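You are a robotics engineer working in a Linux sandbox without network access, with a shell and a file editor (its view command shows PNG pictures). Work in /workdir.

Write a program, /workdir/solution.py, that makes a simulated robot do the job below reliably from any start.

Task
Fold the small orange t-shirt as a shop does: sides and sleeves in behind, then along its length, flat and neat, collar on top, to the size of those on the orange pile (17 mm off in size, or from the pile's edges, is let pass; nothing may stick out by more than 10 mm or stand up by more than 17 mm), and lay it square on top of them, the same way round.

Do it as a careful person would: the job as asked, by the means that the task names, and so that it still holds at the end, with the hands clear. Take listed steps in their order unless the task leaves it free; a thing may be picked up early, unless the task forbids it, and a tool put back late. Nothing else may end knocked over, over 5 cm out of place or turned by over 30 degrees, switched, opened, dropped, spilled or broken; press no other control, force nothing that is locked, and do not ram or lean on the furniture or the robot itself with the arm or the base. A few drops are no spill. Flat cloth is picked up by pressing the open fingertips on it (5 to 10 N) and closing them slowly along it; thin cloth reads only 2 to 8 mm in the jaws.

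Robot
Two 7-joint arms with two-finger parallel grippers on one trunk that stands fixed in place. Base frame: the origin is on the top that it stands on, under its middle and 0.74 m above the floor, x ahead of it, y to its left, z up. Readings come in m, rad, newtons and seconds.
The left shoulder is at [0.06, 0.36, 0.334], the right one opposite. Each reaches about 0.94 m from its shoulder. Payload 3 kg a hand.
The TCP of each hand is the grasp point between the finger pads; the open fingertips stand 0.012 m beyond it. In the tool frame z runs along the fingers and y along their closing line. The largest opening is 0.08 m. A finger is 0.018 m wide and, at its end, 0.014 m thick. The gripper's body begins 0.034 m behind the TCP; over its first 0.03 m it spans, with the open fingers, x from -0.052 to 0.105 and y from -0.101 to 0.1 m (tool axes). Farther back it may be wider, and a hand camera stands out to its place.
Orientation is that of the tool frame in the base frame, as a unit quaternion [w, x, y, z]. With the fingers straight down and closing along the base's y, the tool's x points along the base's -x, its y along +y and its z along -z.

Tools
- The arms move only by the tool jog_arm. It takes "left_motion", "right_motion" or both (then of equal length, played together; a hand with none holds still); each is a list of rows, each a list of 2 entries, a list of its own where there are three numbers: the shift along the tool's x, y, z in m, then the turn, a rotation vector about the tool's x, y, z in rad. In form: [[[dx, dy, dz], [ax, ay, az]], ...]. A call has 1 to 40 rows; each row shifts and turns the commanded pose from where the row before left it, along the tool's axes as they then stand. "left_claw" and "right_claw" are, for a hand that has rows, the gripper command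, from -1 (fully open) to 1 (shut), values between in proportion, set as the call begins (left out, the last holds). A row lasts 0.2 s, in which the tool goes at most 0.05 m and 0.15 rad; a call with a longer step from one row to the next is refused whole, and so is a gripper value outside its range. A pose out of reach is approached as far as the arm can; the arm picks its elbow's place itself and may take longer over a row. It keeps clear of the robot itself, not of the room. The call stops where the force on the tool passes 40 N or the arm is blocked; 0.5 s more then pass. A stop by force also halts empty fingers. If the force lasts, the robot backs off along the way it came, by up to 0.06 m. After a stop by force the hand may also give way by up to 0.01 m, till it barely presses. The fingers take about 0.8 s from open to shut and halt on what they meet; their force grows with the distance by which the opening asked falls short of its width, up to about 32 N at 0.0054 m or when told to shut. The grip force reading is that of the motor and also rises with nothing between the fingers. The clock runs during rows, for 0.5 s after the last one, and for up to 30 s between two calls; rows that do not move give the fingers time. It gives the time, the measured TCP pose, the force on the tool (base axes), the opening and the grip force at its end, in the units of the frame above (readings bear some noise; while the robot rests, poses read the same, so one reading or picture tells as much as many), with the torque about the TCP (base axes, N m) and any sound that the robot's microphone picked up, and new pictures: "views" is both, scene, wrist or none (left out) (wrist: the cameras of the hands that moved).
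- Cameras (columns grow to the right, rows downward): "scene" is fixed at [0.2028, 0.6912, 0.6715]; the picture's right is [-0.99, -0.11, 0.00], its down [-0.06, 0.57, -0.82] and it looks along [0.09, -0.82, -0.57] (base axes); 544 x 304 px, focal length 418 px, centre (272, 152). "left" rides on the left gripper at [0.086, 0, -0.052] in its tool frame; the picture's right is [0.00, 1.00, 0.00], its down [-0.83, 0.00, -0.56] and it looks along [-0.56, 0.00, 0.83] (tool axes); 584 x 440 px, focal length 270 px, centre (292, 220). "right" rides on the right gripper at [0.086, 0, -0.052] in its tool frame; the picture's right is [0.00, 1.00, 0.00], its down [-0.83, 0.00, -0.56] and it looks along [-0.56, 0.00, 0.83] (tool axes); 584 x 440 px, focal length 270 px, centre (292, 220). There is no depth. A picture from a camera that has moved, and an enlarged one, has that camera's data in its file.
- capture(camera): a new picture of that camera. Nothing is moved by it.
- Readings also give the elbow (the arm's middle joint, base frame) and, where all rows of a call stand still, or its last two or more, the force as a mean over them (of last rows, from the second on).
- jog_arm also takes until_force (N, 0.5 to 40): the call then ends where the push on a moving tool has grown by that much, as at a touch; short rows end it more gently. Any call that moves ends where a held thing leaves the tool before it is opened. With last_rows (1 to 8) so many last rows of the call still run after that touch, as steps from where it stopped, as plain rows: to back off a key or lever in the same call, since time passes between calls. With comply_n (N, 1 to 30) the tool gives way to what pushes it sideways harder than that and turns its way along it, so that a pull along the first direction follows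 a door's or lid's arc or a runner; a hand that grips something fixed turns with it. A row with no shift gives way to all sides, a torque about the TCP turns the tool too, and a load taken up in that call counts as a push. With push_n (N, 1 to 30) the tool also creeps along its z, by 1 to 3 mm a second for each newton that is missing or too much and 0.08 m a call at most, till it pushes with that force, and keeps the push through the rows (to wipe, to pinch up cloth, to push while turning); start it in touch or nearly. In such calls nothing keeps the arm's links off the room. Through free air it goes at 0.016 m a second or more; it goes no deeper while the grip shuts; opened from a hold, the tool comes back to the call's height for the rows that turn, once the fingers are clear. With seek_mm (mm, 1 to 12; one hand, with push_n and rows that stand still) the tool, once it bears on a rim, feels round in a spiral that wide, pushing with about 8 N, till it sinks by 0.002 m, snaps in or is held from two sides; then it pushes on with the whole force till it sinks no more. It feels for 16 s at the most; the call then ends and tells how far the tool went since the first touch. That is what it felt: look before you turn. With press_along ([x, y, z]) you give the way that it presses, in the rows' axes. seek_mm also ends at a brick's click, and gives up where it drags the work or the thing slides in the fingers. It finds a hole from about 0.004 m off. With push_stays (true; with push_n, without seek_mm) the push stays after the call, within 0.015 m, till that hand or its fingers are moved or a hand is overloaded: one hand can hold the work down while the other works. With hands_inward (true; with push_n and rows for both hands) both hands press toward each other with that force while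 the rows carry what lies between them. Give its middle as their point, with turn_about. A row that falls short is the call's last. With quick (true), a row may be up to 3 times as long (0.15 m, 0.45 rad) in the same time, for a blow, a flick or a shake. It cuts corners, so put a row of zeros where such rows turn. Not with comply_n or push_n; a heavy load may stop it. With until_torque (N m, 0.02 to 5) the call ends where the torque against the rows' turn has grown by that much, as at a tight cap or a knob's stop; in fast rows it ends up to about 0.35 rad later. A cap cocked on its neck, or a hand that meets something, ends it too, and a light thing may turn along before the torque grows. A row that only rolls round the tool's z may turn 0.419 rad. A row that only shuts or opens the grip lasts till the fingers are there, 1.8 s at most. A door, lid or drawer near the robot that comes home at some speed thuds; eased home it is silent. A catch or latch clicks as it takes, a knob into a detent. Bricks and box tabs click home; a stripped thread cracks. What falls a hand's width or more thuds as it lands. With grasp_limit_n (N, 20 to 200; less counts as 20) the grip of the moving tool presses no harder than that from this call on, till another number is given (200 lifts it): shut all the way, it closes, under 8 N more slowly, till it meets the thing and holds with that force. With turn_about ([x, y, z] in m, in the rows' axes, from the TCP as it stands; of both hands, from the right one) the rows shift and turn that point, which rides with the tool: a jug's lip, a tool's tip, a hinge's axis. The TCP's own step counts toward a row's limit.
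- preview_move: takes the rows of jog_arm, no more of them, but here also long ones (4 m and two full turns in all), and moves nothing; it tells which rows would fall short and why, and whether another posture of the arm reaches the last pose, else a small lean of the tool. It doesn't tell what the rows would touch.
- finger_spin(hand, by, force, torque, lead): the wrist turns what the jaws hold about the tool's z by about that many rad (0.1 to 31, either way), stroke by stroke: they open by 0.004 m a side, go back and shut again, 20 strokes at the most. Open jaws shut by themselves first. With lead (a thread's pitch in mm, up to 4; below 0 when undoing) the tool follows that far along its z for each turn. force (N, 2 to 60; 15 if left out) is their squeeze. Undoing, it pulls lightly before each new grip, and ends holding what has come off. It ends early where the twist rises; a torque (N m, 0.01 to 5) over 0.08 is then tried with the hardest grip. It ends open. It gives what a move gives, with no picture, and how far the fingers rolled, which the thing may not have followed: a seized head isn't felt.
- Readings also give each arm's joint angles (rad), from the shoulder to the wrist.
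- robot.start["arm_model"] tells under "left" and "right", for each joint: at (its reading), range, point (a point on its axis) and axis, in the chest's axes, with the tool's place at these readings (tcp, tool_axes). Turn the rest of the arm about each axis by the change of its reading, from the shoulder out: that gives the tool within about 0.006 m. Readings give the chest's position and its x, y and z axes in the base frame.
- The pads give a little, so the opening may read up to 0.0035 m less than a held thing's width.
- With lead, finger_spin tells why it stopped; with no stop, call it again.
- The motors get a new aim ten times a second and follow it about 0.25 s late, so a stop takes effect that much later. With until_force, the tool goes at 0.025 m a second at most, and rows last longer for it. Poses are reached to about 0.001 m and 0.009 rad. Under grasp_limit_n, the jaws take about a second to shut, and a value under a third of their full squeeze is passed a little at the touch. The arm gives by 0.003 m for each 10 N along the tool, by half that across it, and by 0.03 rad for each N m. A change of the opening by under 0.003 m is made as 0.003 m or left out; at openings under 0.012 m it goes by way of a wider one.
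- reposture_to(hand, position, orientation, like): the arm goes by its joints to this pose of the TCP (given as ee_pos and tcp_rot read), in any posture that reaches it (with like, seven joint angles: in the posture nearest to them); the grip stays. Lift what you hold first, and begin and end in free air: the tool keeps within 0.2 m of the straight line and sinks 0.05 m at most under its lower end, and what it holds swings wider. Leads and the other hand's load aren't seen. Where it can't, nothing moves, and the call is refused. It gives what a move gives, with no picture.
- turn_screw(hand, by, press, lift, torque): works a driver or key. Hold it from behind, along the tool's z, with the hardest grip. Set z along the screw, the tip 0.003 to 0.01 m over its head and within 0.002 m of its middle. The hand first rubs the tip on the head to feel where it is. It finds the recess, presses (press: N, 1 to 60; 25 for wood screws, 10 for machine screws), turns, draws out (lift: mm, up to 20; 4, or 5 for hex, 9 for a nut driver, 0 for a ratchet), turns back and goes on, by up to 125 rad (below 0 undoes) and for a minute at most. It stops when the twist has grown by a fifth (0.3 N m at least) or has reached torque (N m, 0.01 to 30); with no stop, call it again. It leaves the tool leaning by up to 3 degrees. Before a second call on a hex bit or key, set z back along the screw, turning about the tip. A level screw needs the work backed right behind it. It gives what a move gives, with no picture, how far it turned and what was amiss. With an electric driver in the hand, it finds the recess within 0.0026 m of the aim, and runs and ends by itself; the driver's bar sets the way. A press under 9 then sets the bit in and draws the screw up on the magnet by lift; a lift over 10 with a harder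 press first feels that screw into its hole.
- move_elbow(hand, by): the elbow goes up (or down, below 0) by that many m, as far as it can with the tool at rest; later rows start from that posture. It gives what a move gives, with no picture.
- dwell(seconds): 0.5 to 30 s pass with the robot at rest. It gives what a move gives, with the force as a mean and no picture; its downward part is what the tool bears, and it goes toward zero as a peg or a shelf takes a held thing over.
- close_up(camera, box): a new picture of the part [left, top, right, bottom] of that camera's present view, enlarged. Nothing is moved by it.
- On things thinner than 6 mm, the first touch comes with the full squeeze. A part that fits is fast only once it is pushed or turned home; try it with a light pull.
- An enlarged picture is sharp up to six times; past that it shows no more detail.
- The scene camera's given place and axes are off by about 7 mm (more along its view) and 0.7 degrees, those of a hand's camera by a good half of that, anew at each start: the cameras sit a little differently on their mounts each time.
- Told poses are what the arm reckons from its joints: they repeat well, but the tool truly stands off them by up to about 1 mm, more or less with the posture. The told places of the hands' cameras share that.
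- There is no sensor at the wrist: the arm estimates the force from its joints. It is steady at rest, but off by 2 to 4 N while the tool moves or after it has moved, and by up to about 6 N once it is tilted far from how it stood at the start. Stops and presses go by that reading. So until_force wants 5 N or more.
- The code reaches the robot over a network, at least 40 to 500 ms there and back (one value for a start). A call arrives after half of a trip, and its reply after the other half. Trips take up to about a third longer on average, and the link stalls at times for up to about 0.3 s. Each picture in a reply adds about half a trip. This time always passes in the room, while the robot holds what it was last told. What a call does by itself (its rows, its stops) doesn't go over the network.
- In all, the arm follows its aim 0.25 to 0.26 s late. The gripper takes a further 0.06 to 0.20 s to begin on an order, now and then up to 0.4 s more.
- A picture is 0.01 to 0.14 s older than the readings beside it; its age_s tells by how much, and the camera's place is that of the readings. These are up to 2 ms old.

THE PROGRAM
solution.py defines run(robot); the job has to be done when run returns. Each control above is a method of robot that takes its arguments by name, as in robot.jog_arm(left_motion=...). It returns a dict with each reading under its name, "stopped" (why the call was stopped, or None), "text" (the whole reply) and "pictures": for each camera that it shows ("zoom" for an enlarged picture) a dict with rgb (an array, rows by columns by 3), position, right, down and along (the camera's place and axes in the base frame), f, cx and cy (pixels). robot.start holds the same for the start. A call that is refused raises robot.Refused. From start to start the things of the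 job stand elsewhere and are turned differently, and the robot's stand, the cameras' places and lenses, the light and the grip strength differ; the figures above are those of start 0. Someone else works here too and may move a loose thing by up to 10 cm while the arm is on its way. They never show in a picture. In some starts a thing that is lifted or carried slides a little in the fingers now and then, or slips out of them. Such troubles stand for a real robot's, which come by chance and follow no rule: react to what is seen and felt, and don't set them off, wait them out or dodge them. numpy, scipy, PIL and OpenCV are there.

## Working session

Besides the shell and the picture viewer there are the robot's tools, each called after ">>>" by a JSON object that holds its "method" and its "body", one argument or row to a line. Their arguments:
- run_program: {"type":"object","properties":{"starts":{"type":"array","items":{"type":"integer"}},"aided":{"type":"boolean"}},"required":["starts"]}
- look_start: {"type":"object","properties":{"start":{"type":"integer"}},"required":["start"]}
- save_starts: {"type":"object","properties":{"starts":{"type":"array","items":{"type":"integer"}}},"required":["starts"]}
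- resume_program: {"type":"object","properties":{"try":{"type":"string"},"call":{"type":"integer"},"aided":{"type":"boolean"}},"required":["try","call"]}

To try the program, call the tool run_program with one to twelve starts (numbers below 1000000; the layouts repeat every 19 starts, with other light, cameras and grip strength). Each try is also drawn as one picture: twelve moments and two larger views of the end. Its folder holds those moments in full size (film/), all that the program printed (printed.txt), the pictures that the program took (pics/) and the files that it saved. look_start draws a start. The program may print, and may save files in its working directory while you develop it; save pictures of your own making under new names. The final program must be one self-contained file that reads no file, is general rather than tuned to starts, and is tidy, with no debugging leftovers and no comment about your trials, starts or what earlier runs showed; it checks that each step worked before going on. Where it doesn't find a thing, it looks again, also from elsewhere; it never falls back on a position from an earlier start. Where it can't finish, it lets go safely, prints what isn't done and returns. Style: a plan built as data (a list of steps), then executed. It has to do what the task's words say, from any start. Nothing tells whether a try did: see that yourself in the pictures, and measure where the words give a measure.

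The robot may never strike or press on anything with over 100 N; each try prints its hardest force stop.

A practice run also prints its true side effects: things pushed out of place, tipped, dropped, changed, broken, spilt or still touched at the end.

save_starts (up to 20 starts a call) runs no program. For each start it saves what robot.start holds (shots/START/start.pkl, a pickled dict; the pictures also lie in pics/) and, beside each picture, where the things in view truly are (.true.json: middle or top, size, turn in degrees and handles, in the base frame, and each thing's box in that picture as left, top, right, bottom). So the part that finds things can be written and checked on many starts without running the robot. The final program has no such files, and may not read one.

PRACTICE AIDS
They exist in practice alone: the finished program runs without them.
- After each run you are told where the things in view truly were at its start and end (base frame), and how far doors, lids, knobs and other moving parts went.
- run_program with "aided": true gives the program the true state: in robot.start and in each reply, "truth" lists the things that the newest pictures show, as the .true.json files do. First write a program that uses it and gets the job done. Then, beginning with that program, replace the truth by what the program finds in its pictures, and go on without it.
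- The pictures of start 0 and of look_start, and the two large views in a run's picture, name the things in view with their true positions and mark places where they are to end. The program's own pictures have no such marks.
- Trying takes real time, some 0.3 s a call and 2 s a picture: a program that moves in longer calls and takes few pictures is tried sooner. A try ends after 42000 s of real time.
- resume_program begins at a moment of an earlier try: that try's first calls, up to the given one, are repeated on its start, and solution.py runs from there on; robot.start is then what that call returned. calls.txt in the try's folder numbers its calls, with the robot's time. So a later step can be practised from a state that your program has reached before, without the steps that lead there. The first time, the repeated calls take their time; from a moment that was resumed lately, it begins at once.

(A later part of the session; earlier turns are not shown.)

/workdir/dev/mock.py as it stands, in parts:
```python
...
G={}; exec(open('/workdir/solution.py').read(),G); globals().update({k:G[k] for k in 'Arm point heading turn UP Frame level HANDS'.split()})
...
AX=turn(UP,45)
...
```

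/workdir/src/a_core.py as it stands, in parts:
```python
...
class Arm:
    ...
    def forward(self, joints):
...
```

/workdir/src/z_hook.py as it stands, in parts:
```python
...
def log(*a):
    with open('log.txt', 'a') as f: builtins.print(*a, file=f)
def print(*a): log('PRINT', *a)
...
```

```bash
cd /workdir; cat dev/mock.py; cat dev/tab.py; ls dev; cat dev/vw.py dev/tv.py dev/ov.py
```

```text
import sys,os,pickle,numpy as np,cv2
from scipy.spatial.transform import Rotation as Rot
G={}; exec(open('/workdir/solution.py').read(),G); globals().update({k:G[k] for k in 'Arm point heading turn UP Frame level HANDS'.split()})
sys.path.insert(0,'/workdir/dev'); from tab import TAB
os.makedirs('/tmp/mock',exist_ok=True); os.chdir('/tmp/mock')
AX=turn(UP,45)
MAT={0:(-0.044,-0.311),1:(-0.005,-0.305),2:(0.099,-0.416),3:(0.106,-0.464),5:(0.109,-0.455),7:(0.055,-0.302),9:(0.058,-0.404),15:(0.107,-0.306),17:(0,-0.417),18:(-0.092,-0.36),11:(0.115,-0.356)}
def segd(a,b,c,d):
    u=np.linspace(0,1,12)[:,None]; return np.linalg.norm((a+u*(b-a))[:,None]-(c+u*(d-c))[None],axis=-1).min()
class Robot:
    class Refused(Exception): pass
    def __init__(s,k):
        s.start=pickle.load(open(f'/workdir/shots/{k}/start.pkl','rb')); s.k=k; s.t=0
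        s.arm={h:Arm(s.start['arm_model'][h],np.array(s.start['chest position'])) for h in HANDS}
        s.q={h:np.array(s.start[h+'_joint angles']) for h in HANDS}; s.w={h:0.08 for h in HANDS}; s.pile=Frame(AX.T@level(TAB[k][1]),TAB[k][2]+45); s.worst={}
    def reply(s,stopped=None):
        r=dict(stopped=stopped,text='',time_s=s.t)
        for h in HANDS:
            p,R,_,_=s.arm[h].forward(s.q[h]); r.update({h+'_ee_pos':p,h+'_tcp_rot':np.roll(Rot.from_matrix(R).as_quat(),1),h+'_grip_width':s.w[h],h+'_wrist_force':[0,0,0]})
        return r
    def check(s):
        L={}; m={}
        for h in HANDS:
            p,R,P,_=s.arm[h].forward(s.q[h]); L[h]=[P[0],P[3],P[4],P[6],p-0.05*R[:,2]]
            m[h[0]+'lim']=np.minimum(s.q[h]-s.arm[h].low,s.arm[h].high-s.q[h]).min()
            m[h[0]+'pole']=min(segd(a,b,point(0,0,0),point(0,0,0.9)) for a,b in zip(L[h],L[h][1:]))-0.1
        m['arms']=min(segd(a,b,c,d) for a,b in zip(L['left'],L['left'][1:]) for c,d in zip(L['right'],L['right'][1:]))-0.14
        for k,v in m.items():
            if v<0.02:
                key=(G['DBG']['step'],k); s.worst[key]=min(s.worst.get(key,9),round(float(v),3))
    def jog_arm(s,**a):
        hs=[h for h in HANDS if h+'_motion' in a]; cmd={h:s.arm[h].forward(s.q[h])[:2] for h in hs}; p0=AX.T@s.arm['left'].forward(s.q['left'])[0]
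        assert len({len(a[h+'_motion']) for h in hs})==1 and len(a[hs[0]+'_motion'])<=40
        for i in range(len(a[hs[0]+'_motion'])):
            for h in hs:
                d,r=a[h+'_motion'][i]; assert np.linalg.norm(d)<=0.05 and np.linalg.norm(r)<=0.15
                p,R=cmd[h]; p=p+R@d; R=R@Rot.from_rotvec(r).as_matrix(); cmd[h]=p,R
                for j in range(4):
                    p1,R1,P,A=s.arm[h].forward(s.q[h]); J=np.vstack([np.cross(A,p1-P).T,A.T]); e=np.r_[p-p1,Rot.from_matrix(R@R1.T).as_rotvec()]
                    s.q[h]=s.q[h]+J.T@np.linalg.solve(J@J.T+1e-5*np.eye(6),e)
            s.check(); s.t+=0.2
        for h in hs:
            if h+'_claw' in a: assert -1<=a[h+'_claw']<=1; s.w[h]=max(0.003,0.04*(1-a[h+'_claw']))
        p1=AX.T@s.arm['left'].forward(s.q['left'])[0]
        if G['DBG']['step'] in('make_room','return_board') and p0[2]<0.02 and p1[2]<0.02 and np.linalg.norm(p1-p0)>0.03:
            d=level(p1-p0); s.pile=Frame(s.pile.origin+d*(1-0.031/np.linalg.norm(d)),s.pile.angle)
        s.t+=0.7; return s.reply()
    def reposture_to(s,hand,position,orientation,like=None):
        if like is None: print('  no IK',G['DBG']['step'],hand,AX.T@position); raise s.Refused('x')
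        q0=s.q[hand]
        for u in np.linspace(0,1,8): s.q[hand]=q0+u*(np.array(like)-q0); s.check()
        s.t+=4; return s.reply()
    def close_up(s,camera,box):
        p,R,_,_=s.arm[camera].forward(s.q[camera]); z=584/(box[2]-box[0])
        pic=dict(position=p+R@[0.086,0,-0.052],right=R@[0,1,0],down=R@[-0.8265,0,-0.563],along=R@[-0.563,0,0.8265],f=270*z,cx=(292-box[0])*z,cy=(220-box[1])*z,rgb=np.full((int((box[3]-box[1])*z),584,3),150,np.uint8))
        P=G['Picture'](pic,AX)
        def poly(pts,c): cv2.fillPoly(pic['rgb'],[np.round(P.pixels(np.array(pts))).astype(np.int32)],c)
        def rect(F,a0,a1,l0,l1,z,c): poly([F.at(a0,l0,z),F.at(a0,l1,z),F.at(a1,l1,z),F.at(a1,l0,z)],c)
        mx,my=MAT[s.k]; F=Frame(point(mx,my),0); O=(215,100,45)
        rect(F,0,0.6,0.042,0.2,0,(150,120,95)); rect(F,0,0.444,-0.354,0,0,(45,60,110))
        rect(s.pile,-0.14,0.14,-0.115,0.115,0.006,(50,50,50)); rect(s.pile,-0.112,0.112,-0.093,0.093,0.046,O); rect(s.pile,-0.064,0.014,-0.05,0.05,0.046,(240,240,240))
        st=G['DBG']['step']; job=G.get('JOB')
        if st=='pick_up': F=Frame(AX.T@level(TAB[s.k][0]),200); poly([F.at(*x) for x in((0.13,0),(0,0.1),(-0.09,0),(0,-0.1))],O)
        if st=='take_first_corner': F=Frame(point(0.37,-0.12),215); poly([F.at(*x) for x in((0,0),(0.15,0.06),(0.35,0),(0.15,-0.06))],O)
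        if st=='take_opposite_corner': F=Frame(point(0.19,-0.26),35); poly([F.at(*x) for x in((0,0),(0.15,0.06),(0.3,0),(0.15,-0.06))],O)
        if st=='take_other_sleeve': poly([point(0.24,-0.15),point(0.45,-0.06),point(0.45,-0.35),point(0.3,-0.33)],O)
        if st=='take_free_side': poly([job.site.at(*x) for x in((0,0.093),(0,-0.15),(0.24,-0.15),(0.225,-0.21),(0.3,-0.25),(0.36,-0.15),(0.39,-0.05),(0.39,0.05),(0.375,0.093))],O)
        if st=='fold_hem_up': rect(job.strip_site,0,0.39,-0.092,0.092,0.01,O)
        if st=='lay_on_pile': rect(job.strip_site,0.165,0.39,-0.092,0.092,0.018,O)
        s.t+=0.5; return {**s.reply(),'pictures':{'zoom':pic}}
_i=G['Job'].__init__
def init(self,r): _i(self,r); G['JOB']=self
G['Job'].__init__=init
for k in map(int,sys.argv[1:]):
    if os.path.exists('log.txt'): os.remove('log.txt')
    r=Robot(k); G['run'](r); print(k,'t=%.0f'%r.t,r.worst); os.system('grep PRINT log.txt')
TAB=[([0.178, 0.033], [0.441, 0.303], 55.0), ([0.265, 0.038], [0.524, 0.274], 50.0), ([0.333, 0.108], [0.664, 0.365], 22.0), ([0.41, 0.063], [0.586, 0.225], 36.0), ([0.325, 0.08], [0.545, 0.306], 68.0), ([0.418, 0.038], [0.725, 0.3], 64.0), ([0.281, 0.017], [0.557, 0.267], 57.0), ([0.294, 0.146], [0.53, 0.407], 26.0), ([0.315, 0.054], [0.489, 0.226], 54.0), ([0.322, 0.066], [0.583, 0.307], 73.0), ([0.467, 0.026], [0.586, 0.249], 36.0), ([0.405, 0.122], [0.627, 0.384], 59.0), ([0.2, 0.043], [0.481, 0.309], 54.0), ([0.351, 0.061], [0.565, 0.166], 43.0), ([0.248, 0.156], [0.503, 0.289], 59.0), ([0.289, 0.151], [0.554, 0.421], 65.0), ([0.389, 0.03], [0.638, 0.24], 44.0), ([0.276, 0.008], [0.617, 0.247], 27.0), ([0.213, -0.051], [0.415, 0.191], 56.0)]
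am.py
base.py
e1.py
e10.py
e11.py
e12.py
e13.py
e14.py
e2.py
e3.py
e4.py
e5.py
e6.py
e7.py
e8.py
e9.py
fitq.py
kin.py
lay.py
mk.sh
mock.py
ov.py
pv.py
tab.py
tv.py
tvis.py
vw.py
import sys
from PIL import Image,ImageDraw
def mont(files,cols=3,w=560,out='/tmp/v.png'):
    ims=[Image.open(f).convert('RGB') if isinstance(f,str) else Image.fromarray(f) for f in files]
    ims=[i.resize((w,int(i.height*w/i.width)),Image.LANCZOS) for i in ims]
    rows=[ims[i:i+cols] for i in range(0,len(ims),cols)]
    W=Image.new('RGB',(w*min(cols,len(ims)),sum(max(i.height for i in r) for r in rows)))
    y=0;k=0
    for r in rows:
        for j,i in enumerate(r):
            W.paste(i,(j*w,y))
            if isinstance(files[k],str): ImageDraw.Draw(W).text((j*w+3,y+3),files[k].split('runs/')[-1],fill='yellow')
            k+=1
        y+=max(i.height for i in r)
    W.save(out)
if __name__=='__main__': mont(sys.argv[3:],int(sys.argv[1]),int(sys.argv[2]))
import sys,glob; sys.path.insert(0,'/workdir/dev')
from base import *
from vw import mont
def marked(f,flip=False):
    d=pickle.load(open(f,'rb')); p=d['pic']; o=p['rgb'].copy()
    t=[x for x in (d['truth'] or []) if x['name'].startswith('small')]
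    if t:
      t=t[0]
      for k,uv in enumerate(project(p,t['own_corners']+[t['neck']])):
        cv2.circle(o,tuple(int(x) for x in np.clip(uv,-99,999)),4,[(0,255,0),(0,255,0),(0,255,255),(0,255,255),(255,0,255)][k],1)
    if flip or p['down'][2]>0.5: o=o[::-1,::-1].copy()
    cv2.putText(o,f.split('runs/')[-1][:-4],(3,14),0,0.5,(255,255,0),1)
    return o
if __name__=='__main__': mont([marked(f) for f in sys.argv[3:]],int(sys.argv[1]),int(sys.argv[2]))
import sys,glob; sys.path.insert(0,'/workdir/dev')
from base import *
from vw import mont
def grid(f,c,half,px=700,z=0.005):
    d=pickle.load(open(f,'rb')); p=d['pic']; res=2*half/px
    x1,y1=c[0]+half,c[1]+half
    o=ortho(p,c[0]-half,x1,c[1]-half,y1,res,z).copy(); g=o.copy()
    for x in np.arange(-0.5,1,0.05):
        r=int(round((x1-x)/res)); cv2.line(g,(0,r),(2000,r),(0,255,0),1)
        r2=int(round((y1-x)/res)); cv2.line(g,(r2,0),(r2,2000),(0,255,0),1)
    o=cv2.addWeighted(o,0.8,g,0.2,0)
    for x in np.arange(-0.5,1,0.05):
        cv2.putText(o,'%.2f'%x,(0,int((x1-x)/res)),0,0.4,(0,255,255)); cv2.putText(o,'%.2f'%x,(int((y1-x)/res),12),0,0.4,(0,255,255))
    t=[x for x in (d.get('truth') or []) if x['name'].startswith('small')]
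    if t:
      t=t[0]
      for k,q in enumerate(t['own_corners']+[t['neck']]):
        cv2.circle(o,(int((y1-q[1])/res),int((x1-q[0])/res)),4,[(0,255,0),(0,255,0),(0,255,255),(0,255,255),(255,0,255)][k],1)
    cv2.putText(o,f.split('runs/')[-1][:-4],(30,px-8),0,0.5,(255,255,0),1)
    return o
if __name__=='__main__':
    a=sys.argv; px=int(a[2])
    mont([grid(f,(float(a[3]),float(a[4])),float(a[5]),px) for f in a[6:]],int(a[1]),px)
```

```bash
cd /workdir; python3 dev/mock.py 0 18 5 3 15 2>&1 | tail -80
```

```text
PRINT The folded shirt measures 0.224 by 0.184 m.
PRINT The shirt is folded and lies on the pile.
PRINT The folded shirt measures 0.224 by 0.184 m.
PRINT The shirt is folded and lies on the pile.
PRINT The folded shirt measures 0.222 by 0.184 m.
PRINT The shirt is folded and lies on the pile.
PRINT The folded shirt measures 0.224 by 0.184 m.
PRINT The shirt is folded and lies on the pile.
PRINT The folded shirt measures 0.224 by 0.184 m.
PRINT The shirt is folded and lies on the pile.
0 t=267 {('make_room', 'llim'): -0.325, ('draw_out_right', 'rlim'): 0.017, ('lay_flat', 'rpole'): 0.017, ('fold_hem_up', 'arms'): 0.01, ('fold_hem_up', 'lpole'): -0.013}
  no IK make_room left [ 0.277 -0.187  0.156]
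18 t=267 {('make_room', 'llim'): -0.565, ('draw_out_right', 'rlim'): 0.007, ('fold_hem_up', 'arms'): 0.01, ('fold_hem_up', 'lpole'): 0.017, ('fold_hem_up', 'llim'): -0.643, ('return_board', 'llim'): -0.643}
5 t=218 {('draw_out_right', 'rlim'): 0.005, ('fold_hem_up', 'arms'): 0.01, ('fold_hem_up', 'lpole'): 0.017, ('fold_hem_up', 'llim'): -0.63, ('return_board', 'llim'): -0.63}
3 t=265 {('draw_out_right', 'rlim'): 0.004, ('fold_hem_up', 'arms'): 0.01, ('fold_hem_up', 'lpole'): 0.016, ('fold_hem_up', 'llim'): -0.641, ('return_board', 'llim'): -0.641}
15 t=219 {('draw_out_right', 'rlim'): 0.015, ('lay_flat', 'rpole'): 0.016, ('fold_hem_up', 'arms'): 0.01, ('fold_hem_up', 'lpole'): -0.009}
```

```bash
cd /workdir; python3 - <<'E'
import re
s=open('dev/mock.py').read()
s=s.replace("key=(G['DBG']['step'],k); s.worst[key]=min(s.worst.get(key,9),round(float(v),3))",
"key=(G['DBG']['step'],k)\n                if v<s.worst.get(key,(9,))[0]:\n                    h='left' if k[0]=='l' else 'right'; s.worst[key]=(round(float(v),3),G['DBG']['calls'],(AX.T@s.arm[h].forward(s.q[h])[0]).round(2).tolist(),s.q[h].round(2).tolist())")
s=s.replace("print(k,'t=%.0f'%r.t,r.worst);","print(k,'t=%.0f'%r.t); [print('   ',*x) for x in r.worst.items()];")
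s=s.replace("os.system('grep PRINT log.txt')","sys.stdout.flush(); os.system('grep PRINT log.txt | grep -v folded')")
open('dev/mock.py','w').write(s)
import pickle
st=pickle.load(open('shots/0/start.pkl','rb'))
for h in ('left','right'): print(st['arm_model'][h]['range'])
E
python3 dev/mock.py 0 18 5; grep -n "STEP" /tmp/mock/log.txt
```

```text
[[-2.86234, 2.86234], [-1.72788, 1.72788], [-2.86234, 2.86234], [0.10472, 3.03687], [-2.86234, 2.86234], [-0.57596, 3.12414], [-3.64774, 2.07694]]
[[-2.86234, 2.86234], [-1.72788, 1.72788], [-2.86234, 2.86234], [0.10472, 3.03687], [-2.86234, 2.86234], [-0.57596, 3.12414], [-3.64774, 2.07694]]
0 t=267
    ('make_room', 'llim') (-0.325, 16, [0.37, -0.12, 0.02], [0.63, 0.34, -0.19, 2.74, -0.99, 0.09, 2.4])
    ('draw_out_right', 'rlim') (0.017, 27, [0.08, -0.32, 0.14], [0.8, -0.31, -0.11, 3.02, -0.08, 0.49, -2.18])
    ('lay_flat', 'rpole') (0.017, 58, [0.21, 0.04, 0.19], [0.97, 0.22, 0.5, 2.22, -0.15, 0.74, 1.08])
    ('fold_hem_up', 'arms') (0.01, 87, [0.13, -0.3, 0.17], [0.59, -0.27, 0.06, 2.83, 0.67, 0.77, -2.25])
    ('fold_hem_up', 'lpole') (-0.013, 86, [0.13, -0.19, 0.1], [1.53, 0.29, -0.03, 2.5, 1.81, -0.25, -1.13])
  no IK make_room left [ 0.277 -0.187  0.156]
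18 t=267
    ('make_room', 'llim') (-0.565, 132, [0.28, -0.19, 0.02], [0.34, 0.43, 0.38, 2.56, -1.01, 0.35, 2.64])
    ('draw_out_right', 'rlim') (0.007, 143, [0.08, -0.37, 0.14], [0.74, -0.31, -0.24, 3.03, -0.18, 0.42, -2.36])
    ('fold_hem_up', 'arms') (0.01, 203, [0.1, -0.34, 0.17], [0.47, -0.31, 0.01, 2.86, 0.59, 0.82, -2.33])
    ('fold_hem_up', 'lpole') (0.017, 202, [0.1, -0.23, 0.1], [1.99, 0.35, -0.59, 2.59, 0.72, -0.06, -0.05])
    ('fold_hem_up', 'llim') (-0.643, 205, [0.18, -0.15, 0.17], [3.51, 0.31, -2.15, 2.94, 0.77, 0.07, -0.16])
    ('return_board', 'llim') (-0.643, 206, [0.18, -0.15, 0.17], [3.51, 0.31, -2.15, 2.94, 0.77, 0.07, -0.16])
5 t=218
    ('draw_out_right', 'rlim') (0.005, 249, [0.08, -0.37, 0.14], [0.61, -0.3, -0.08, 3.03, -0.06, 0.41, -2.44])
    ('fold_hem_up', 'arms') (0.01, 309, [0.11, -0.34, 0.17], [0.47, -0.29, 0.01, 2.84, 0.59, 0.82, -2.33])
    ('fold_hem_up', 'lpole') (0.017, 308, [0.11, -0.23, 0.1], [1.97, 0.35, -0.57, 2.58, 0.8, -0.07, -0.13])
    ('fold_hem_up', 'llim') (-0.63, 311, [0.19, -0.16, 0.17], [3.49, 0.32, -2.14, 2.94, 0.82, 0.08, -0.22])
    ('return_board', 'llim') (-0.63, 312, [0.19, -0.16, 0.17], [3.49, 0.32, -2.14, 2.94, 0.82, 0.08, -0.22])
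1:STEP survey call 232 t=0 real 3
3:STEP pick_up call 237 t=13 real 3
7:STEP make_room call 244 t=29 real 3 ('r', 0.003)
8:STEP draw_out_right call 244 t=29 real 3 ('r', 0.003)
9:STEP take_first_corner call 251 t=44 real 3
13:STEP draw_out_left call 257 t=54 real 3 ('l', 0.003)
14:STEP take_opposite_corner call 260 t=62 real 3 ('l', 0.003)
18:STEP lay_doubled call 266 t=72 real 3 ('l', 0.003) ('r', 0.003)
20:STEP take_other_sleeve call 273 t=88 real 3 ('l', 0.003)
24:STEP lay_flat call 279 t=97 real 3 ('l', 0.003) ('r', 0.003)
25:STEP take_free_side call 284 t=113 real 4
30:STEP fold_second_side call 293 t=134 real 4 ('l', 0.003) ('r', 0.003)
31:STEP fold_hem_up call 297 t=143 real 4
36:STEP return_board call 312 t=177 real 4
38:STEP lay_on_pile call 314 t=182 real 4
44:STEP check_pile call 326 t=210 real 4
```

```bash
cd /workdir; cat src/t_reach.py; grep -n "lean\|pitch" dev/e1[0-4].py dev/e[6-9].py | head -60; ls runs | tail -30
```

```text
class Picture:
    def __init__(s,p,axes): s.rgb=p['rgb']
def log(*a):
    with open('log.txt','a') as f: print(*a,file=f)
np.set_printoptions(precision=3,suppress=True,linewidth=200)
def run(robot):
    rig=Rig(robot,45)
    def go(tag,paths,**k):
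        try: rig.move(paths,**k)
        except Setback as e: log('   !!',e)
        log(tag,'t=%.0f'%rig.now['time_s'],*[(h[0],P[-1][0],rig.position(h)-P[-1][0],'ang %.0f'%np.degrees(Rotation.from_matrix(rig.rotation(h).T@P[-1][1]).magnitude()),'sw %.2f'%rig.arms[h].swivel(np.array(rig.now[h+'_joint angles'])),np.array(rig.now[h+'_wrist_force'])) for h,P in paths.items()],[l for l in rig.now['text'].split('\n') if 'reach' in l or 'near' in l or 'clear' in l])
    def tr(h,*a,**k):
        try: rig.travel(h,*a,**k)
        except Setback as e: log('   !! travel',h,e)
    tr(LEFT,point(0.6,0.0,0.3),facing(-30))
    for yaw,sw in ((-15,0.3),(-15,0.7),(20,0.5)):
        tr(RIGHT,point(0.1,-0.33,0.2),facing(yaw),sw)
        for p in ((0.17,-0.05,0.15),(0.18,0.0,0.12),(0.19,0.03,0.12),(0.20,0.06,0.12),(0.21,0.09,0.12)):
            go(f'apex{yaw},{sw}',{RIGHT:[(point(*p),facing(yaw))]})
        go('back',{RIGHT:[(point(0.17,-0.1,0.15),facing(yaw))]})
    for lean,half,tc in ((25,0.055,-0.24),(15,0.06,-0.24),(8,0.065,-0.24)):
        RL,RR=facing(-90,lean),facing(90,lean)
        tr(RIGHT,point(0.41,tc-0.16,0.15),RR); tr(LEFT,point(0.41,tc+0.16,0.15),RL)
        go(f'hem{lean}',{LEFT:[(point(0.41,tc+half,0.1),RL)],RIGHT:[(point(0.41,tc-half,0.1),RR)]})
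        for x,z in ((0.25,0.15),(0.12,0.1),(0.08,0.08),(0.05,0.08)):
            go('  ',{LEFT:[(point(x,tc+half,z),RL)],RIGHT:[(point(x,tc-half,z),RR)]})
        go('  back',{LEFT:[(point(0.25,tc+half+0.05,0.2),RL)],RIGHT:[(point(0.25,tc-half-0.1,0.2),RR)]})
    S=Frame(point(0.45,-0.17),163)
    tr(RIGHT,S.at(0.3,-0.24,0.12),facing(-17)); tr(LEFT,S.at(0.01,-0.14,0.12),facing(-17))
    for l,z in ((-0.1,0.42),(-0.36,0.38),(-0.24,0.33),(-0.05,0.2),(0.12,0.08)):
        go('lay',{LEFT:[(S.at(0.01,l,z),facing(-17))],RIGHT:[(S.at(0.3,l,z+0.1),facing(-17))]})
    p=rig.look(LEFT,point(0.35,-0.2),0.5,0.6,-90); cv2.imwrite('a.png',p.rgb[...,::-1])
dev/e12.py:17:    var=int(round(c[0]*1000+c[1]*1000))%3; pit=[0,8,14][var]; log('pitch',pit)
008_start2
008_start4
008_start5
008_start7
008_start9
009_start5
010_start13
010_start14
010_start15
010_start16
010_start17
010_start18
011_start5
012_start2
013_start5
014_start5
015_start5
016_start5
017_start0
017_start12
017_start13
017_start18
017_start6
017_start8
018_start12
018_start13
018_start18
019_start5
020_start5
021_start2
```

```bash
cd /workdir; cat dev/e13.py dev/e14.py; cat dev/base.py | head -150
```

```text
def U(deg): return V(np.cos(np.radians(deg)),np.sin(np.radians(deg)),0)
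O=V(0.647,0.133,0); A=U(202); Lt=U(112)
def P(al,la,z=0): return O+al*A+la*Lt+V(0,0,z)
def tilt(axis,deg,R): return Rot.from_rotvec(np.array(axis)*np.radians(deg)).as_matrix()@R
Z=V(0,0,1)
def run(robot):
    b=Bot(robot); t=time.time(); b.arm={h:Arm(AM[h],V(0,0,0.3341)) for h in HANDS}
    R=ori(-68,0)
    repost(b,'right',[0.5,-0.3,0.2],ori(90,70)); repost(b,'left',P(0,0,0.15),R); b.claw(right=-1,rows=1)
    pinch(b,{'left':(P(0.008,0.0,0.0),R)},w=0.046)
    W=[]; n=8; r=0.152
    for k in range(1,n+1):
        th=np.pi*k/n
        W.append((P(0.16-r*np.cos(th),0,0.014+0.8*r*np.sin(th)+0.035*k/n),tilt(np.cross(Z,A),25*k/n,R)))
    b.move(left=W[:4],v=0.03); b.shot('right','m1'); b.move(left=W[4:],v=0.03); b.say('folded'); b.shot('right','m2')
    b.move(left=(b.pose('left')[0],None),left_claw=0.4,hold=1); b.say('open')
    l=b.pose('left')[0]
    b.move(left=[(l+0.025*A,None),(l+0.025*A+0.08*Z,None)])
    b.move(left=(P(0.2,0,0.3),ori(-68,-34)),left_claw=-1)
    topzoom(b,'left',P(0.27,0),0.18,'top1'); b.say('looked'); log(b.shirt())
    b.move(left=(P(0.165,0,0.12),R))
    pinch(b,{'left':(P(0.168,0,0.004),R)},w=0.056)
    b.shot('left','pin')
    b.move(left=[(P(0.2,0,0.1),None),(P(0.34,0,0.25),None),(P(0.34,0,0.33),None)],v=0.03); b.say('lifted')
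    b.shot('right','hang1'); b.shot('scene','s2')
    C=V(0.731,0.302,0.048); u=U(155); R1=ori(65,0)
    b.move(left=(C+0.125*u+0.27*Z,R1),right=([0.62,-0.05,0.2],ori(75,75)),v=0.03,hold=3); b.shot('right','hang2'); b.shot('scene','s3')
    b.move(left=[(C+0.125*u+0.225*Z,R1),(C+0.03*u+0.155*Z,tilt(np.cross(Z,-u),10,R1))],v=0.02); b.shot('right','lay1')
    b.move(left=[(C-0.05*u+0.085*Z,tilt(np.cross(Z,-u),20,R1)),(C-0.10*u+0.035*Z,tilt(np.cross(Z,-u),30,R1))],v=0.02); b.shot('right','lay2'); b.say('laid')
    b.move(left=(b.pose('left')[0],None),left_claw=0.2,hold=1)
    l=b.pose('left')[0]
    b.move(left=[(l-0.03*u+0.01*Z,None),(l-0.04*u+0.1*Z,None)])
    b.move(left=(C+0.28*Z+0.05*U(45),ori(45,-34)),left_claw=-1)
    topzoom(b,'left',C,0.18,'top2',z=0.05); b.shot('right','end'); log(b.shirt()); log(time.time()-t)
def U(deg): return V(np.cos(np.radians(deg)),np.sin(np.radians(deg)),0)
O=V(0.647,0.133,0); A=U(202); Lt=U(112)
def P(al,la,z=0): return O+al*A+la*Lt+V(0,0,z)
def tilt(axis,deg,R): return Rot.from_rotvec(np.array(axis)*np.radians(deg)).as_matrix()@R
Z=V(0,0,1)
def side(b,n):
    b.shot('right',n,[150,20,440,240]); s=b.shirt(); log(n,s and s['top_z'])
def run(robot):
    b=Bot(robot); t=time.time(); b.arm={h:Arm(AM[h],V(0,0,0.3341)) for h in HANDS}
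    R=ori(-68,0)
    repost(b,'right',P(0.17,-0.24,0.09),ori(112,80)); repost(b,'left',P(0.1,-0.07,0.15),R); b.claw(right=-1,left=-1,rows=1)
    side(b,'a0')
    b.move(left=(P(0.1,-0.072,0.022),R)); b.move(left=(P(0.1,-0.072,0.014),R),push_n=15,hold=4); b.say('press'); side(b,'a1')
    b.move(left=(P(0.1,-0.072,0.1),R),hold=2); side(b,'a2')
    pinch(b,{'left':(P(0.008,0.0,0.0),R)},w=0.046)
    W=[]; n=8; r=0.156
    for k in range(1,n+1):
        th=np.pi*k/n
        W.append((P(0.164-r*np.cos(th),0,0.014+0.7*r*np.sin(th)+0.035*k/n),tilt(np.cross(Z,A),20*k/n,R)))
    b.move(left=W,v=0.04); b.say('folded')
    b.move(left=(b.pose('left')[0],None),left_claw=0.4,hold=1); b.say('open')
    l=b.pose('left')[0]
    b.move(left=[(l+0.025*A,None),(l+0.025*A+0.08*Z,None)])
    R2=ori(22,0)
    b.move(left=(P(0.17,-0.035,0.12),R2),left_claw=-1); side(b,'b0')
    b.move(left=(P(0.17,-0.035,0.028),R2),v=0.03); b.move(left=(P(0.17,-0.035,0.024),R2),push_n=15,hold=4); b.say('press'); side(b,'b1')
    b.move(left=[(P(0.17,-0.035,0.09),R2),(P(0.17,0.035,0.09),R2)]); side(b,'b2')
    b.move(left=(P(0.17,0.035,0.028),R2),v=0.03); b.move(left=(P(0.17,0.035,0.024),R2),push_n=15,hold=4); b.say('press')
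    b.move(left=(P(0.17,0.035,0.12),R2),hold=3); side(b,'b3')
    b.upd(robot.dwell(seconds=3)); side(b,'b4')
    b.move(left=(P(0.2,0,0.3),ori(22,-34)))
    topzoom(b,'left',P(0.27,0),0.18,'top1'); log(b.shirt()); log(time.time()-t)
import numpy as np, cv2, pickle, time
from scipy.spatial.transform import Rotation as Rot, Slerp
np.set_printoptions(precision=4,suppress=True,linewidth=200)
HANDS=('left','right')
_LOG=[]
def log(*a):
    with open('log.txt','a') as f: print(*a,file=f)
H=np.array([0.38,0.0,0])
def at(dy,z,dx=0): return H+[dx,dy,z]
SG={'left':1,'right':-1}; OT={'left':'right','right':'left'}
def corners(b):
    s=b.shirt(); return np.array(s['own_corners']+[s['neck']])
def mv(b,d,**k): return b.move(**d,**k)
def V(*a): return np.array(a,float)

def qmat(q): return Rot.from_quat([q[1],q[2],q[3],q[0]]).as_matrix()
def mquat(R):
    q=Rot.from_matrix(R).as_quat(); return [float(q[3]),float(q[0]),float(q[1]),float(q[2])]
def rz(a): return Rot.from_rotvec([0,0,a]).as_matrix()
def ry(a): return Rot.from_rotvec([0,a,0]).as_matrix()
def rx(a): return Rot.from_rotvec([a,0,0]).as_matrix()
DOWN=np.diag([-1.,1,-1])
def ori(yaw=0,pitch=0,roll=0):
    "degrees; pitch>0: fingers point forward (along yaw)"
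    return rz(np.radians(yaw))@rx(np.radians(roll))@ry(-np.radians(pitch))@DOWN
class Bot:
    def __init__(s,robot):
        s.r=robot; s.last=robot.start; s.n=0; s.cmd={}
        s.sync()
    def sync(s,hands=HANDS):
        for h in hands: s.cmd[h]=s.pose(h)
    def pose(s,h): return np.array(s.last[h+'_ee_pos']),qmat(s.last[h+'_tcp_rot'])
    def upd(s,r):
        s.last={**s.last,**r}; return r
    def path(s,h,wps,n):
        p,R=s.cmd[h]; out=[]
        for (q,Q),k in zip(wps,n):
            q=np.array(q,float); Q=R if Q is None else Q
            rv=Rot.from_matrix(R.T@Q).as_rotvec()
            for i in range(1,k+1):
                out.append((p+(q-p)*i/k,R@Rot.from_rotvec(rv*i/k).as_matrix()))
            p,R=q,Q
        return out
    def move(s,left=None,right=None,v=0.045,w=0.14,hold=0,sync=True,**kw):
        W={h:(x if isinstance(x,list) else [x]) for h,x in (('left',left),('right',right)) if x is not None}
        m=len(next(iter(W.values()))); n=[1]*m
        if sync: s.sync(W)
        vs=v if isinstance(v,list) else [v]*m
        for h,wps in W.items():
            p,R=s.cmd[h]
            for i,(q,Q) in enumerate(wps):
                Q=R if Q is None else Q
                n[i]=max(n[i],int(np.ceil(np.linalg.norm(np.array(q)-p)/vs[i]-1e-6)),int(np.ceil(Rot.from_matrix(R.T@Q).magnitude()/w-1e-6)))
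                p,R=np.array(q),Q
        P={h:s.path(h,W[h],n) for h in W}
        for h in P: P[h]+=[P[h][-1]]*hold
        N=sum(n)+hold
        for a in range(0,N,40):
            args={}
            for h in P:
                p,R=s.cmd[h]; rows=[]
                for q,Q in P[h][a:a+40]:
                    rows.append([(R.T@(q-p)).tolist(),Rot.from_matrix(R.T@Q).as_rotvec().tolist()]); p,R=q,Q
                args[h+'_motion']=rows; s.cmd[h]=(p,R)
            r=s.upd(s.r.jog_arm(**args,**kw))
            if r['stopped']:
                log('  stopped:',r['stopped']); s.sync(P); break
        for h in P:
            e=s.pose(h)[0]-s.cmd[h][0]; ea=Rot.from_matrix(s.pose(h)[1].T@s.cmd[h][1]).magnitude()
            if np.linalg.norm(e)>0.003 or ea>0.03: log('  off',h,e,round(ea,3),[l for l in r['text'].split('\n') if 'reach' in l or 'near' in l])
        return r
    def claw(s,left=None,right=None,rows=4,**kw):
        a={}
        for h,c in (('left',left),('right',right)):
            if c is not None: a[h+'_motion']=[[[0,0,0],[0,0,0]]]*rows; a[h+'_claw']=c
        return s.upd(s.r.jog_arm(**a,**kw))
    def shot(s,cam,name=None,box=None):
        r=s.r.capture(camera=cam) if box is None else s.r.close_up(camera=cam,box=box)
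        s.upd(r); pic=next(iter(r['pictures'].values()))
        if name:
            pickle.dump(dict(pic=pic,truth=r.get('truth'),rd={k:v for k,v in s.last.items() if k not in('pictures','truth','text')}),open(f'{name}.pkl','wb'))
            cv2.imwrite(f'{name}.png',pic['rgb'][...,::-1])
        return pic
    def say(s,tag=''):
        log(tag,'t=%.1f'%s.last['time_s'],*[f"{h[0]}: p{np.array(s.last[h+'_ee_pos'])} F{np.round(s.last[h+'_wrist_force'],1)} w{s.last[h+'_grip_width']} g{s.last[h+'_grasp_force']}" for h in HANDS])
    def shirt(s):
        t=s.last.get('truth')
        if isinstance(t,dict): t=t['things']
        for x in t or []:
            if x['name'].startswith('small'): return x
def project(pic,P):
    d=np.asarray(P,float)-np.array(pic['position'])
    z=d@np.array(pic['along'])
    return np.stack([pic['cx']+pic['f']*(d@np.array(pic['right']))/z,pic['cy']+pic['f']*(d@np.array(pic['down']))/z],-1)
def ray(pic,uv):
    uv=np.asarray(uv,float)
    return ((uv[...,:1]-pic['cx'])*np.array(pic['right'])+(uv[...,1:]-pic['cy'])*np.array(pic['down']))/pic['f']+np.array(pic['along'])
def onplane(pic,uv,z=0):
    d=ray(pic,uv); o=np.array(pic['position'])
    return o+d*((z-o[2])/d[...,2:])
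def ortho(pic,x0,x1,y0,y1,res,z=0):
    "rows: x from x1 down to x0; columns: y from y1 to y0"
    X,Y=np.meshgrid(np.arange(x1,x0,-res),np.arange(y1,y0,-res),indexing='ij')
    P=np.stack([X,Y,np.full_like(X,z)],-1)
    uv=project(pic,P).astype(np.float32)-0.5
    uv[((P-np.array(pic['position']))@np.array(pic['along']))<0.01]=-100
    return cv2.remap(pic['rgb'],uv[...,0],uv[...,1],cv2.INTER_LINEAR)
def rows_to(p,R,wps):
    rows=[]
    for q,Q in wps:
        q=np.array(q,float); rows.append([(R.T@(q-p)).tolist(),Rot.from_matrix(R.T@Q).as_rotvec().tolist()]); p,R=q,Q
    return rows
def topzoom(b,h,c,half,name,z=0.005):
    p=b.shot(h); P=np.array([[c[0]+i*half,c[1]+j*half,z] for i in(-1,1) for j in(-1,1)]); uv=project(p,P)
    lo=np.maximum(uv.min(0),0); hi=np.minimum(uv.max(0),[584,440])
    return b.shot(h,name,[int(lo[0]),int(lo[1]),int(hi[0]),int(hi[1])])
def ST(s,t,z=0): return V((s-t)/2**.5,(s+t)/2**.5,z)
def clawv(w): return float(np.clip(1-w/0.04,-1,1))
def pinch(b,G,w=0.04,zt=0.017,push=6,pre=0.05,rows=3):
    "G: hand -> (xyz of the surface, R)"
    kw={h+'_claw':clawv(w) for h in G}
    mv(b,{h:[(V(*p)-R[:,2]*pre-V(0,0,-0.0),R),(V(*p)+[0,0,zt],R)] for h,(p,R) in G.items()},v=[0.045,0.02],**kw); b.say('  at')
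    a={h+'_motion':[[[0,0,0],[0,0,0]]]*2 for h in G}
    b.upd(b.r.jog_arm(**a,push_n=push)); b.say('  pushed')
    b.claw(**{h:1 for h in G},rows=rows,push_n=push); b.say('  shut'); b.sync(G)
    assert all(b.last[h+'_grip_width']>0.0008 for h in G),'missed'
```

```bash
cd /workdir; for f in dev/e{7,8,9,10,11}.py; do echo "## $f"; cat $f | cut -c1-260; done; grep -l . runs/0*/log.txt | wc -l; python3 -c "
import pickle;s=pickle.load(open('shots/0/start.pkl','rb'));print(s['text'][:3000])"
```

```text
## dev/e7.py
def run(robot):
    b=Bot(robot); t=time.time()
    b.move(left=([0.35,0.2,0.25],ori(-30,0)),right=([0.35,-0.45,0.35],ori(0,0)))
    p,R=b.cmd['left']
    for q,Q in [([0.15,0.2,0.02],ori(-30,0)),([0.08,0.05,0.1],ori(-60,0)),([0.2,0.14,0.28],ori(-90,45)),([0.3,0,0.1],ori(-30,0)),([0.35,-0.3,0.3],ori(-30,0))]:
        r=robot.preview_move(left_motion=rows_to(p,R,[(q,Q)]))
        log(q,r['text'][:500],[k for k in r if k not in robot.start])
    log(time.time()-t)
    r=b.move(left=([0.2,0.14,0.28],ori(-90,45))); log(r['text'][:300],r['text'][-400:])
    r=b.move(left=([0.2,0.14,0.1],ori(-90,45))); log(r['text'][:600],r['text'][-400:])
    b.shot('scene','s')
## dev/e8.py
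def run(robot):
    b=Bot(robot); t=time.time()
    b.move(left=([0.33,0.04,0.42],ori(0,-34)),right=([0.35,-0.38,0.3],ori(45,0)),left_claw=-1,right_claw=-1)
    topzoom(b,'left',[0.36,0.03],0.27,'top'); log(b.shirt()); log(t,time.time())
## dev/e9.py
def run(robot):
    b=Bot(robot); t=time.time()
    b.move(left=([0.5,0.0,0.15],ori(0,0)),right=([0.25,-0.15,0.15],ori(45,0)))
    pinch(b,{'left':([0.508,-0.108,0],ori(0,0)),'right':([0.195,-0.068,0.003],ori(45,0))})
    b.shot('left','pl'); b.shot('right','pr'); log(corners(b))
    def both(t,h,dh=0.08,L=0.275): return {'left':(ST(0.48,t,h),ori(0,0)),'right':(ST(0.48-L,t,h+dh),ori(45,0))}
    b.move(left=(b.cmd['left'][0]+[0,0,0.15],None),right=(b.cmd['right'][0]+[0.03,0,0.2],None))
    mv(b,both(-0.08,0.42),hold=2); b.say('hang'); b.shot('scene','hang'); log(corners(b))
    mv(b,both(-0.10,0.375),v=0.03)
    mv(b,both(-0.26,0.22),v=0.03); b.shot('scene','l1'); log(corners(b))
    d=both(-0.47,0.02); d['right']=(ST(0.48-0.275,-0.52,0.02),None)
    d0=both(-0.44,0.04)
    mv(b,{h:[d0[h],d[h]] for h in d},v=0.03); b.shot('scene','l2'); log(corners(b)); b.say('laid')
    b.claw(left=0.3,right=0.3,rows=1)
    b.move(left=[(b.cmd['left'][0]+[0,0,0.08],None),(ST(0.34,-0.33,0.4),ori(0,-34))],right=[(b.cmd['right'][0]+[0,0,0.08],None),([0.35,-0.42,0.25],ori(45,0))])
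    b.claw(left=-1,rows=1)
    topzoom(b,'left',ST(0.31,-0.31),0.3,'top'); log(b.shirt()); log(time.time()-t)
## dev/e10.py
O=V(0.625,0.135,0); A=V(-0.866,-0.5,0); Lt=V(0.5,-0.866,0)
def P(al,la,z=0): return O+al*A+la*Lt+V(0,0,z)
def tilt(axis,deg,R): return Rot.from_rotvec(np.array(axis)*np.radians(deg)).as_matrix()@R
def fold(b,G,line,tl,zend=0.024,n=6):
    sg=np.sign(line); W={}
    for h,(al,la,R) in G.items():
        r=abs(la)-abs(line); W[h]=[]
        for k in range(1,n+1):
            th=np.pi*k/n
            z=0.014+0.8*r*np.sin(th)+(zend-0.014)*k/n
            W[h].append((P(al,line+sg*r*np.cos(th),z),tilt(np.cross(V(0,0,1),-sg*Lt),tl[h]*k/n,R)))
    mv(b,W,v=0.025); b.say('folded')
def run(robot):
    b=Bot(robot); t=time.time()
    b.move(left=(P(0.02,-0.14,0.15),ori(30,0)),right=(P(0.286,-0.185,0.15),ori(30,0)))
    G={'left':(0.02,-0.143,ori(30,0)),'right':(0.286,-0.187,ori(30,0))}
    pinch(b,{h:(P(al,la),R) for h,(al,la,R) in G.items()})
    fold(b,G,-0.0945,{'left':15,'right':15})
    b.shot('left','f1l'); b.shot('right','f1r')
    b.move(left=(b.pose('left')[0],None),right=(b.pose('right')[0],None),left_claw=0.4,right_claw=0.4,hold=3); b.say('open')
    b.move(left=[(b.pose('left')[0]+0.02*Lt,None),(b.pose('left')[0]+0.02*Lt+[0,0,0.08],None),(P(0.15,0,0.4),ori(30,-34))],right=[(b.pose('right')[0]+0.02*Lt,None),(b.pose('right')[0]+0.02*Lt+[0,0,0.08],None),(P(0.45,0.25,0.2),ori(120,0))])
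    topzoom(b,'left',P(0.2,0),0.26,'top1'); b.say('looked')
    b.move(left=(P(0.02,0.14,0.15),ori(30,0)),right=(P(0.325,0.2,0.15),ori(120,0)))
    G={'left':(0.02,0.143,ori(30,0)),'right':(0.325,0.2,ori(120,0))}
    pinch(b,{h:(P(al,la),R) for h,(al,la,R) in G.items()})
    fold(b,G,0.0945,{'left':15,'right':35},zend=0.028)
    b.shot('left','f2l'); b.shot('right','f2r')
    b.move(left=(b.pose('left')[0],None),right=(b.pose('right')[0],None),left_claw=0.4,right_claw=0.4,hold=3); b.say('open')
    b.move(left=[(b.pose('left')[0]-0.02*Lt,None),(b.pose('left')[0]-0.02*Lt+[0,0,0.08],None),(P(0.15,0,0.4),ori(30,-34))],right=[(b.pose('right')[0]-0.02*Lt,None),(b.pose('right')[0]-0.02*Lt+[0,0,0.08],None),(P(0.45,0.25,0.2),ori(60,0))])
    topzoom(b,'left',P(0.2,0),0.26,'top2'); b.say('looked'); log(b.shirt())
## dev/e11.py
def U(deg): return V(np.cos(np.radians(deg)),np.sin(np.radians(deg)),0)
O=V(0.647,0.133,0); A=U(202); Lt=U(112)
def P(al,la,z=0): return O+al*A+la*Lt+V(0,0,z)
def tilt(axis,deg,R): return Rot.from_rotvec(np.array(axis)*np.radians(deg)).as_matrix()@R
Z=V(0,0,1)
def run(robot):
    b=Bot(robot); t=time.time()
    RL,RR=ori(-68,25),ori(112,25)
    b.move(left=(P(0.0,0.055,0.15),RL),right=[(P(0.1,-0.25,0.2),RR),(P(0.0,-0.055,0.15),RR)][1])
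    pinch(b,{'left':(P(0.008,0.055,0.003),RL),'right':(P(0.008,-0.055,0.003),RR)},w=0.046)
    W={'left':[],'right':[]}; n=8; r=0.152
    for k in range(1,n+1):
        th=np.pi*k/n
        for h,la,R in (('left',0.055,RL),('right',-0.055,RR)):
            W[h].append((P(0.16-r*np.cos(th),la,0.014+0.75*r*np.sin(th)+0.03*k/n),tilt(np.cross(Z,A),20*k/n,R)))
    mv(b,W,v=0.03); b.say('folded'); b.shot('scene','s1')
    b.move(left=(b.pose('left')[0],None),right=(b.pose('right')[0],None),left_claw=0.4,right_claw=0.4,hold=1); b.say('open')
    l,r_=b.pose('left')[0],b.pose('right')[0]
    b.move(left=[(l+0.025*A,None),(l+0.025*A+0.08*Z,None),(P(0.15,0,0.4),ori(22,-34))],right=[(r_+0.025*A,None),(r_+0.025*A+0.08*Z,None),([0.5,-0.25,0.2],ori(75,56))],left_claw=0.4)
    b.claw(left=-1,rows=1)
    topzoom(b,'left',P(0.27,0),0.18,'top1'); b.say('looked'); log(b.shirt())
    R0=ori(-68,0)
    b.move(left=(P(0.165,0,0.12),R0))
    pinch(b,{'left':(P(0.168,0,0.008),R0)},w=0.056)
    b.shot('left','pin')
    b.move(left=[(P(0.2,0,0.1),None),(P(0.34,0,0.25),None),(P(0.34,0,0.33),None)],v=0.03); b.say('lifted')
    b.shot('right','hang1'); b.shot('scene','s2')
    C=V(0.731,0.302,0.048); u=U(155); R1=ori(65,0)
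    b.move(left=(C+0.125*u+0.27*Z,R1),v=0.03,hold=3); b.shot('right','hang2'); b.shot('scene','s3')
    b.move(left=[(C+0.125*u+0.225*Z,R1),(C+0.03*u+0.155*Z,tilt(np.cross(Z,-u),10,R1))],v=0.02); b.shot('right','lay1')
    b.move(left=[(C-0.05*u+0.085*Z,tilt(np.cross(Z,-u),20,R1)),(C-0.10*u+0.035*Z,tilt(np.cross(Z,-u),30,R1))],v=0.02); b.shot('right','lay2'); b.say('laid')
    b.move(left=(b.pose('left')[0],None),left_claw=0.2,hold=1)
    l=b.pose('left')[0]
    b.move(left=[(l-0.03*u+0.01*Z,None),(l-0.04*u+0.1*Z,None),(C+0.33*Z+0.08*U(0),ori(0,-34))])
    b.claw(left=-1,rows=1)
    topzoom(b,'left',C,0.18,'top2',z=0.05); b.shot('right','end'); log(b.shirt()); log(time.time()-t)
19
time_s: 0.0
left_ee_pos: [0.4856, 0.2783, 0.2802]
left_tcp_rot: [0.0, 0.0, 1.0, 0.0]
left_wrist_force: [0.0, 0.0, 0.0]
left_torque: [0.0, 0.0, 0.0]
left_grip_width: 0.08
left_grasp_force: 0.1
left_joint angles: [0.072, -0.279, 0.117, 2.517, 0.042, 0.902, 0.159]
left_elbow: [0.0509, 0.3509, 0.66]
right_ee_pos: [0.5169, -0.1312, 0.287]
right_tcp_rot: [0.0, 0.0, 1.0, 0.0]
right_wrist_force: [0.0, 0.0, 0.0]
right_torque: [0.0, 0.0, 0.0]
right_grip_width: 0.08
right_grasp_force: 0.0
right_joint angles: [-0.328, -0.08, 0.782, 2.258, 0.07, 0.941, 0.412]
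right_elbow: [0.11, -0.3159, 0.6539]
chest position: [-0.0001, 0.0, 0.3341]
chest axes: [[1.0, 0.0002, 0.0], [-0.0002, 1.0, 0.0], [0.0, 0.0, 1.0]]
```

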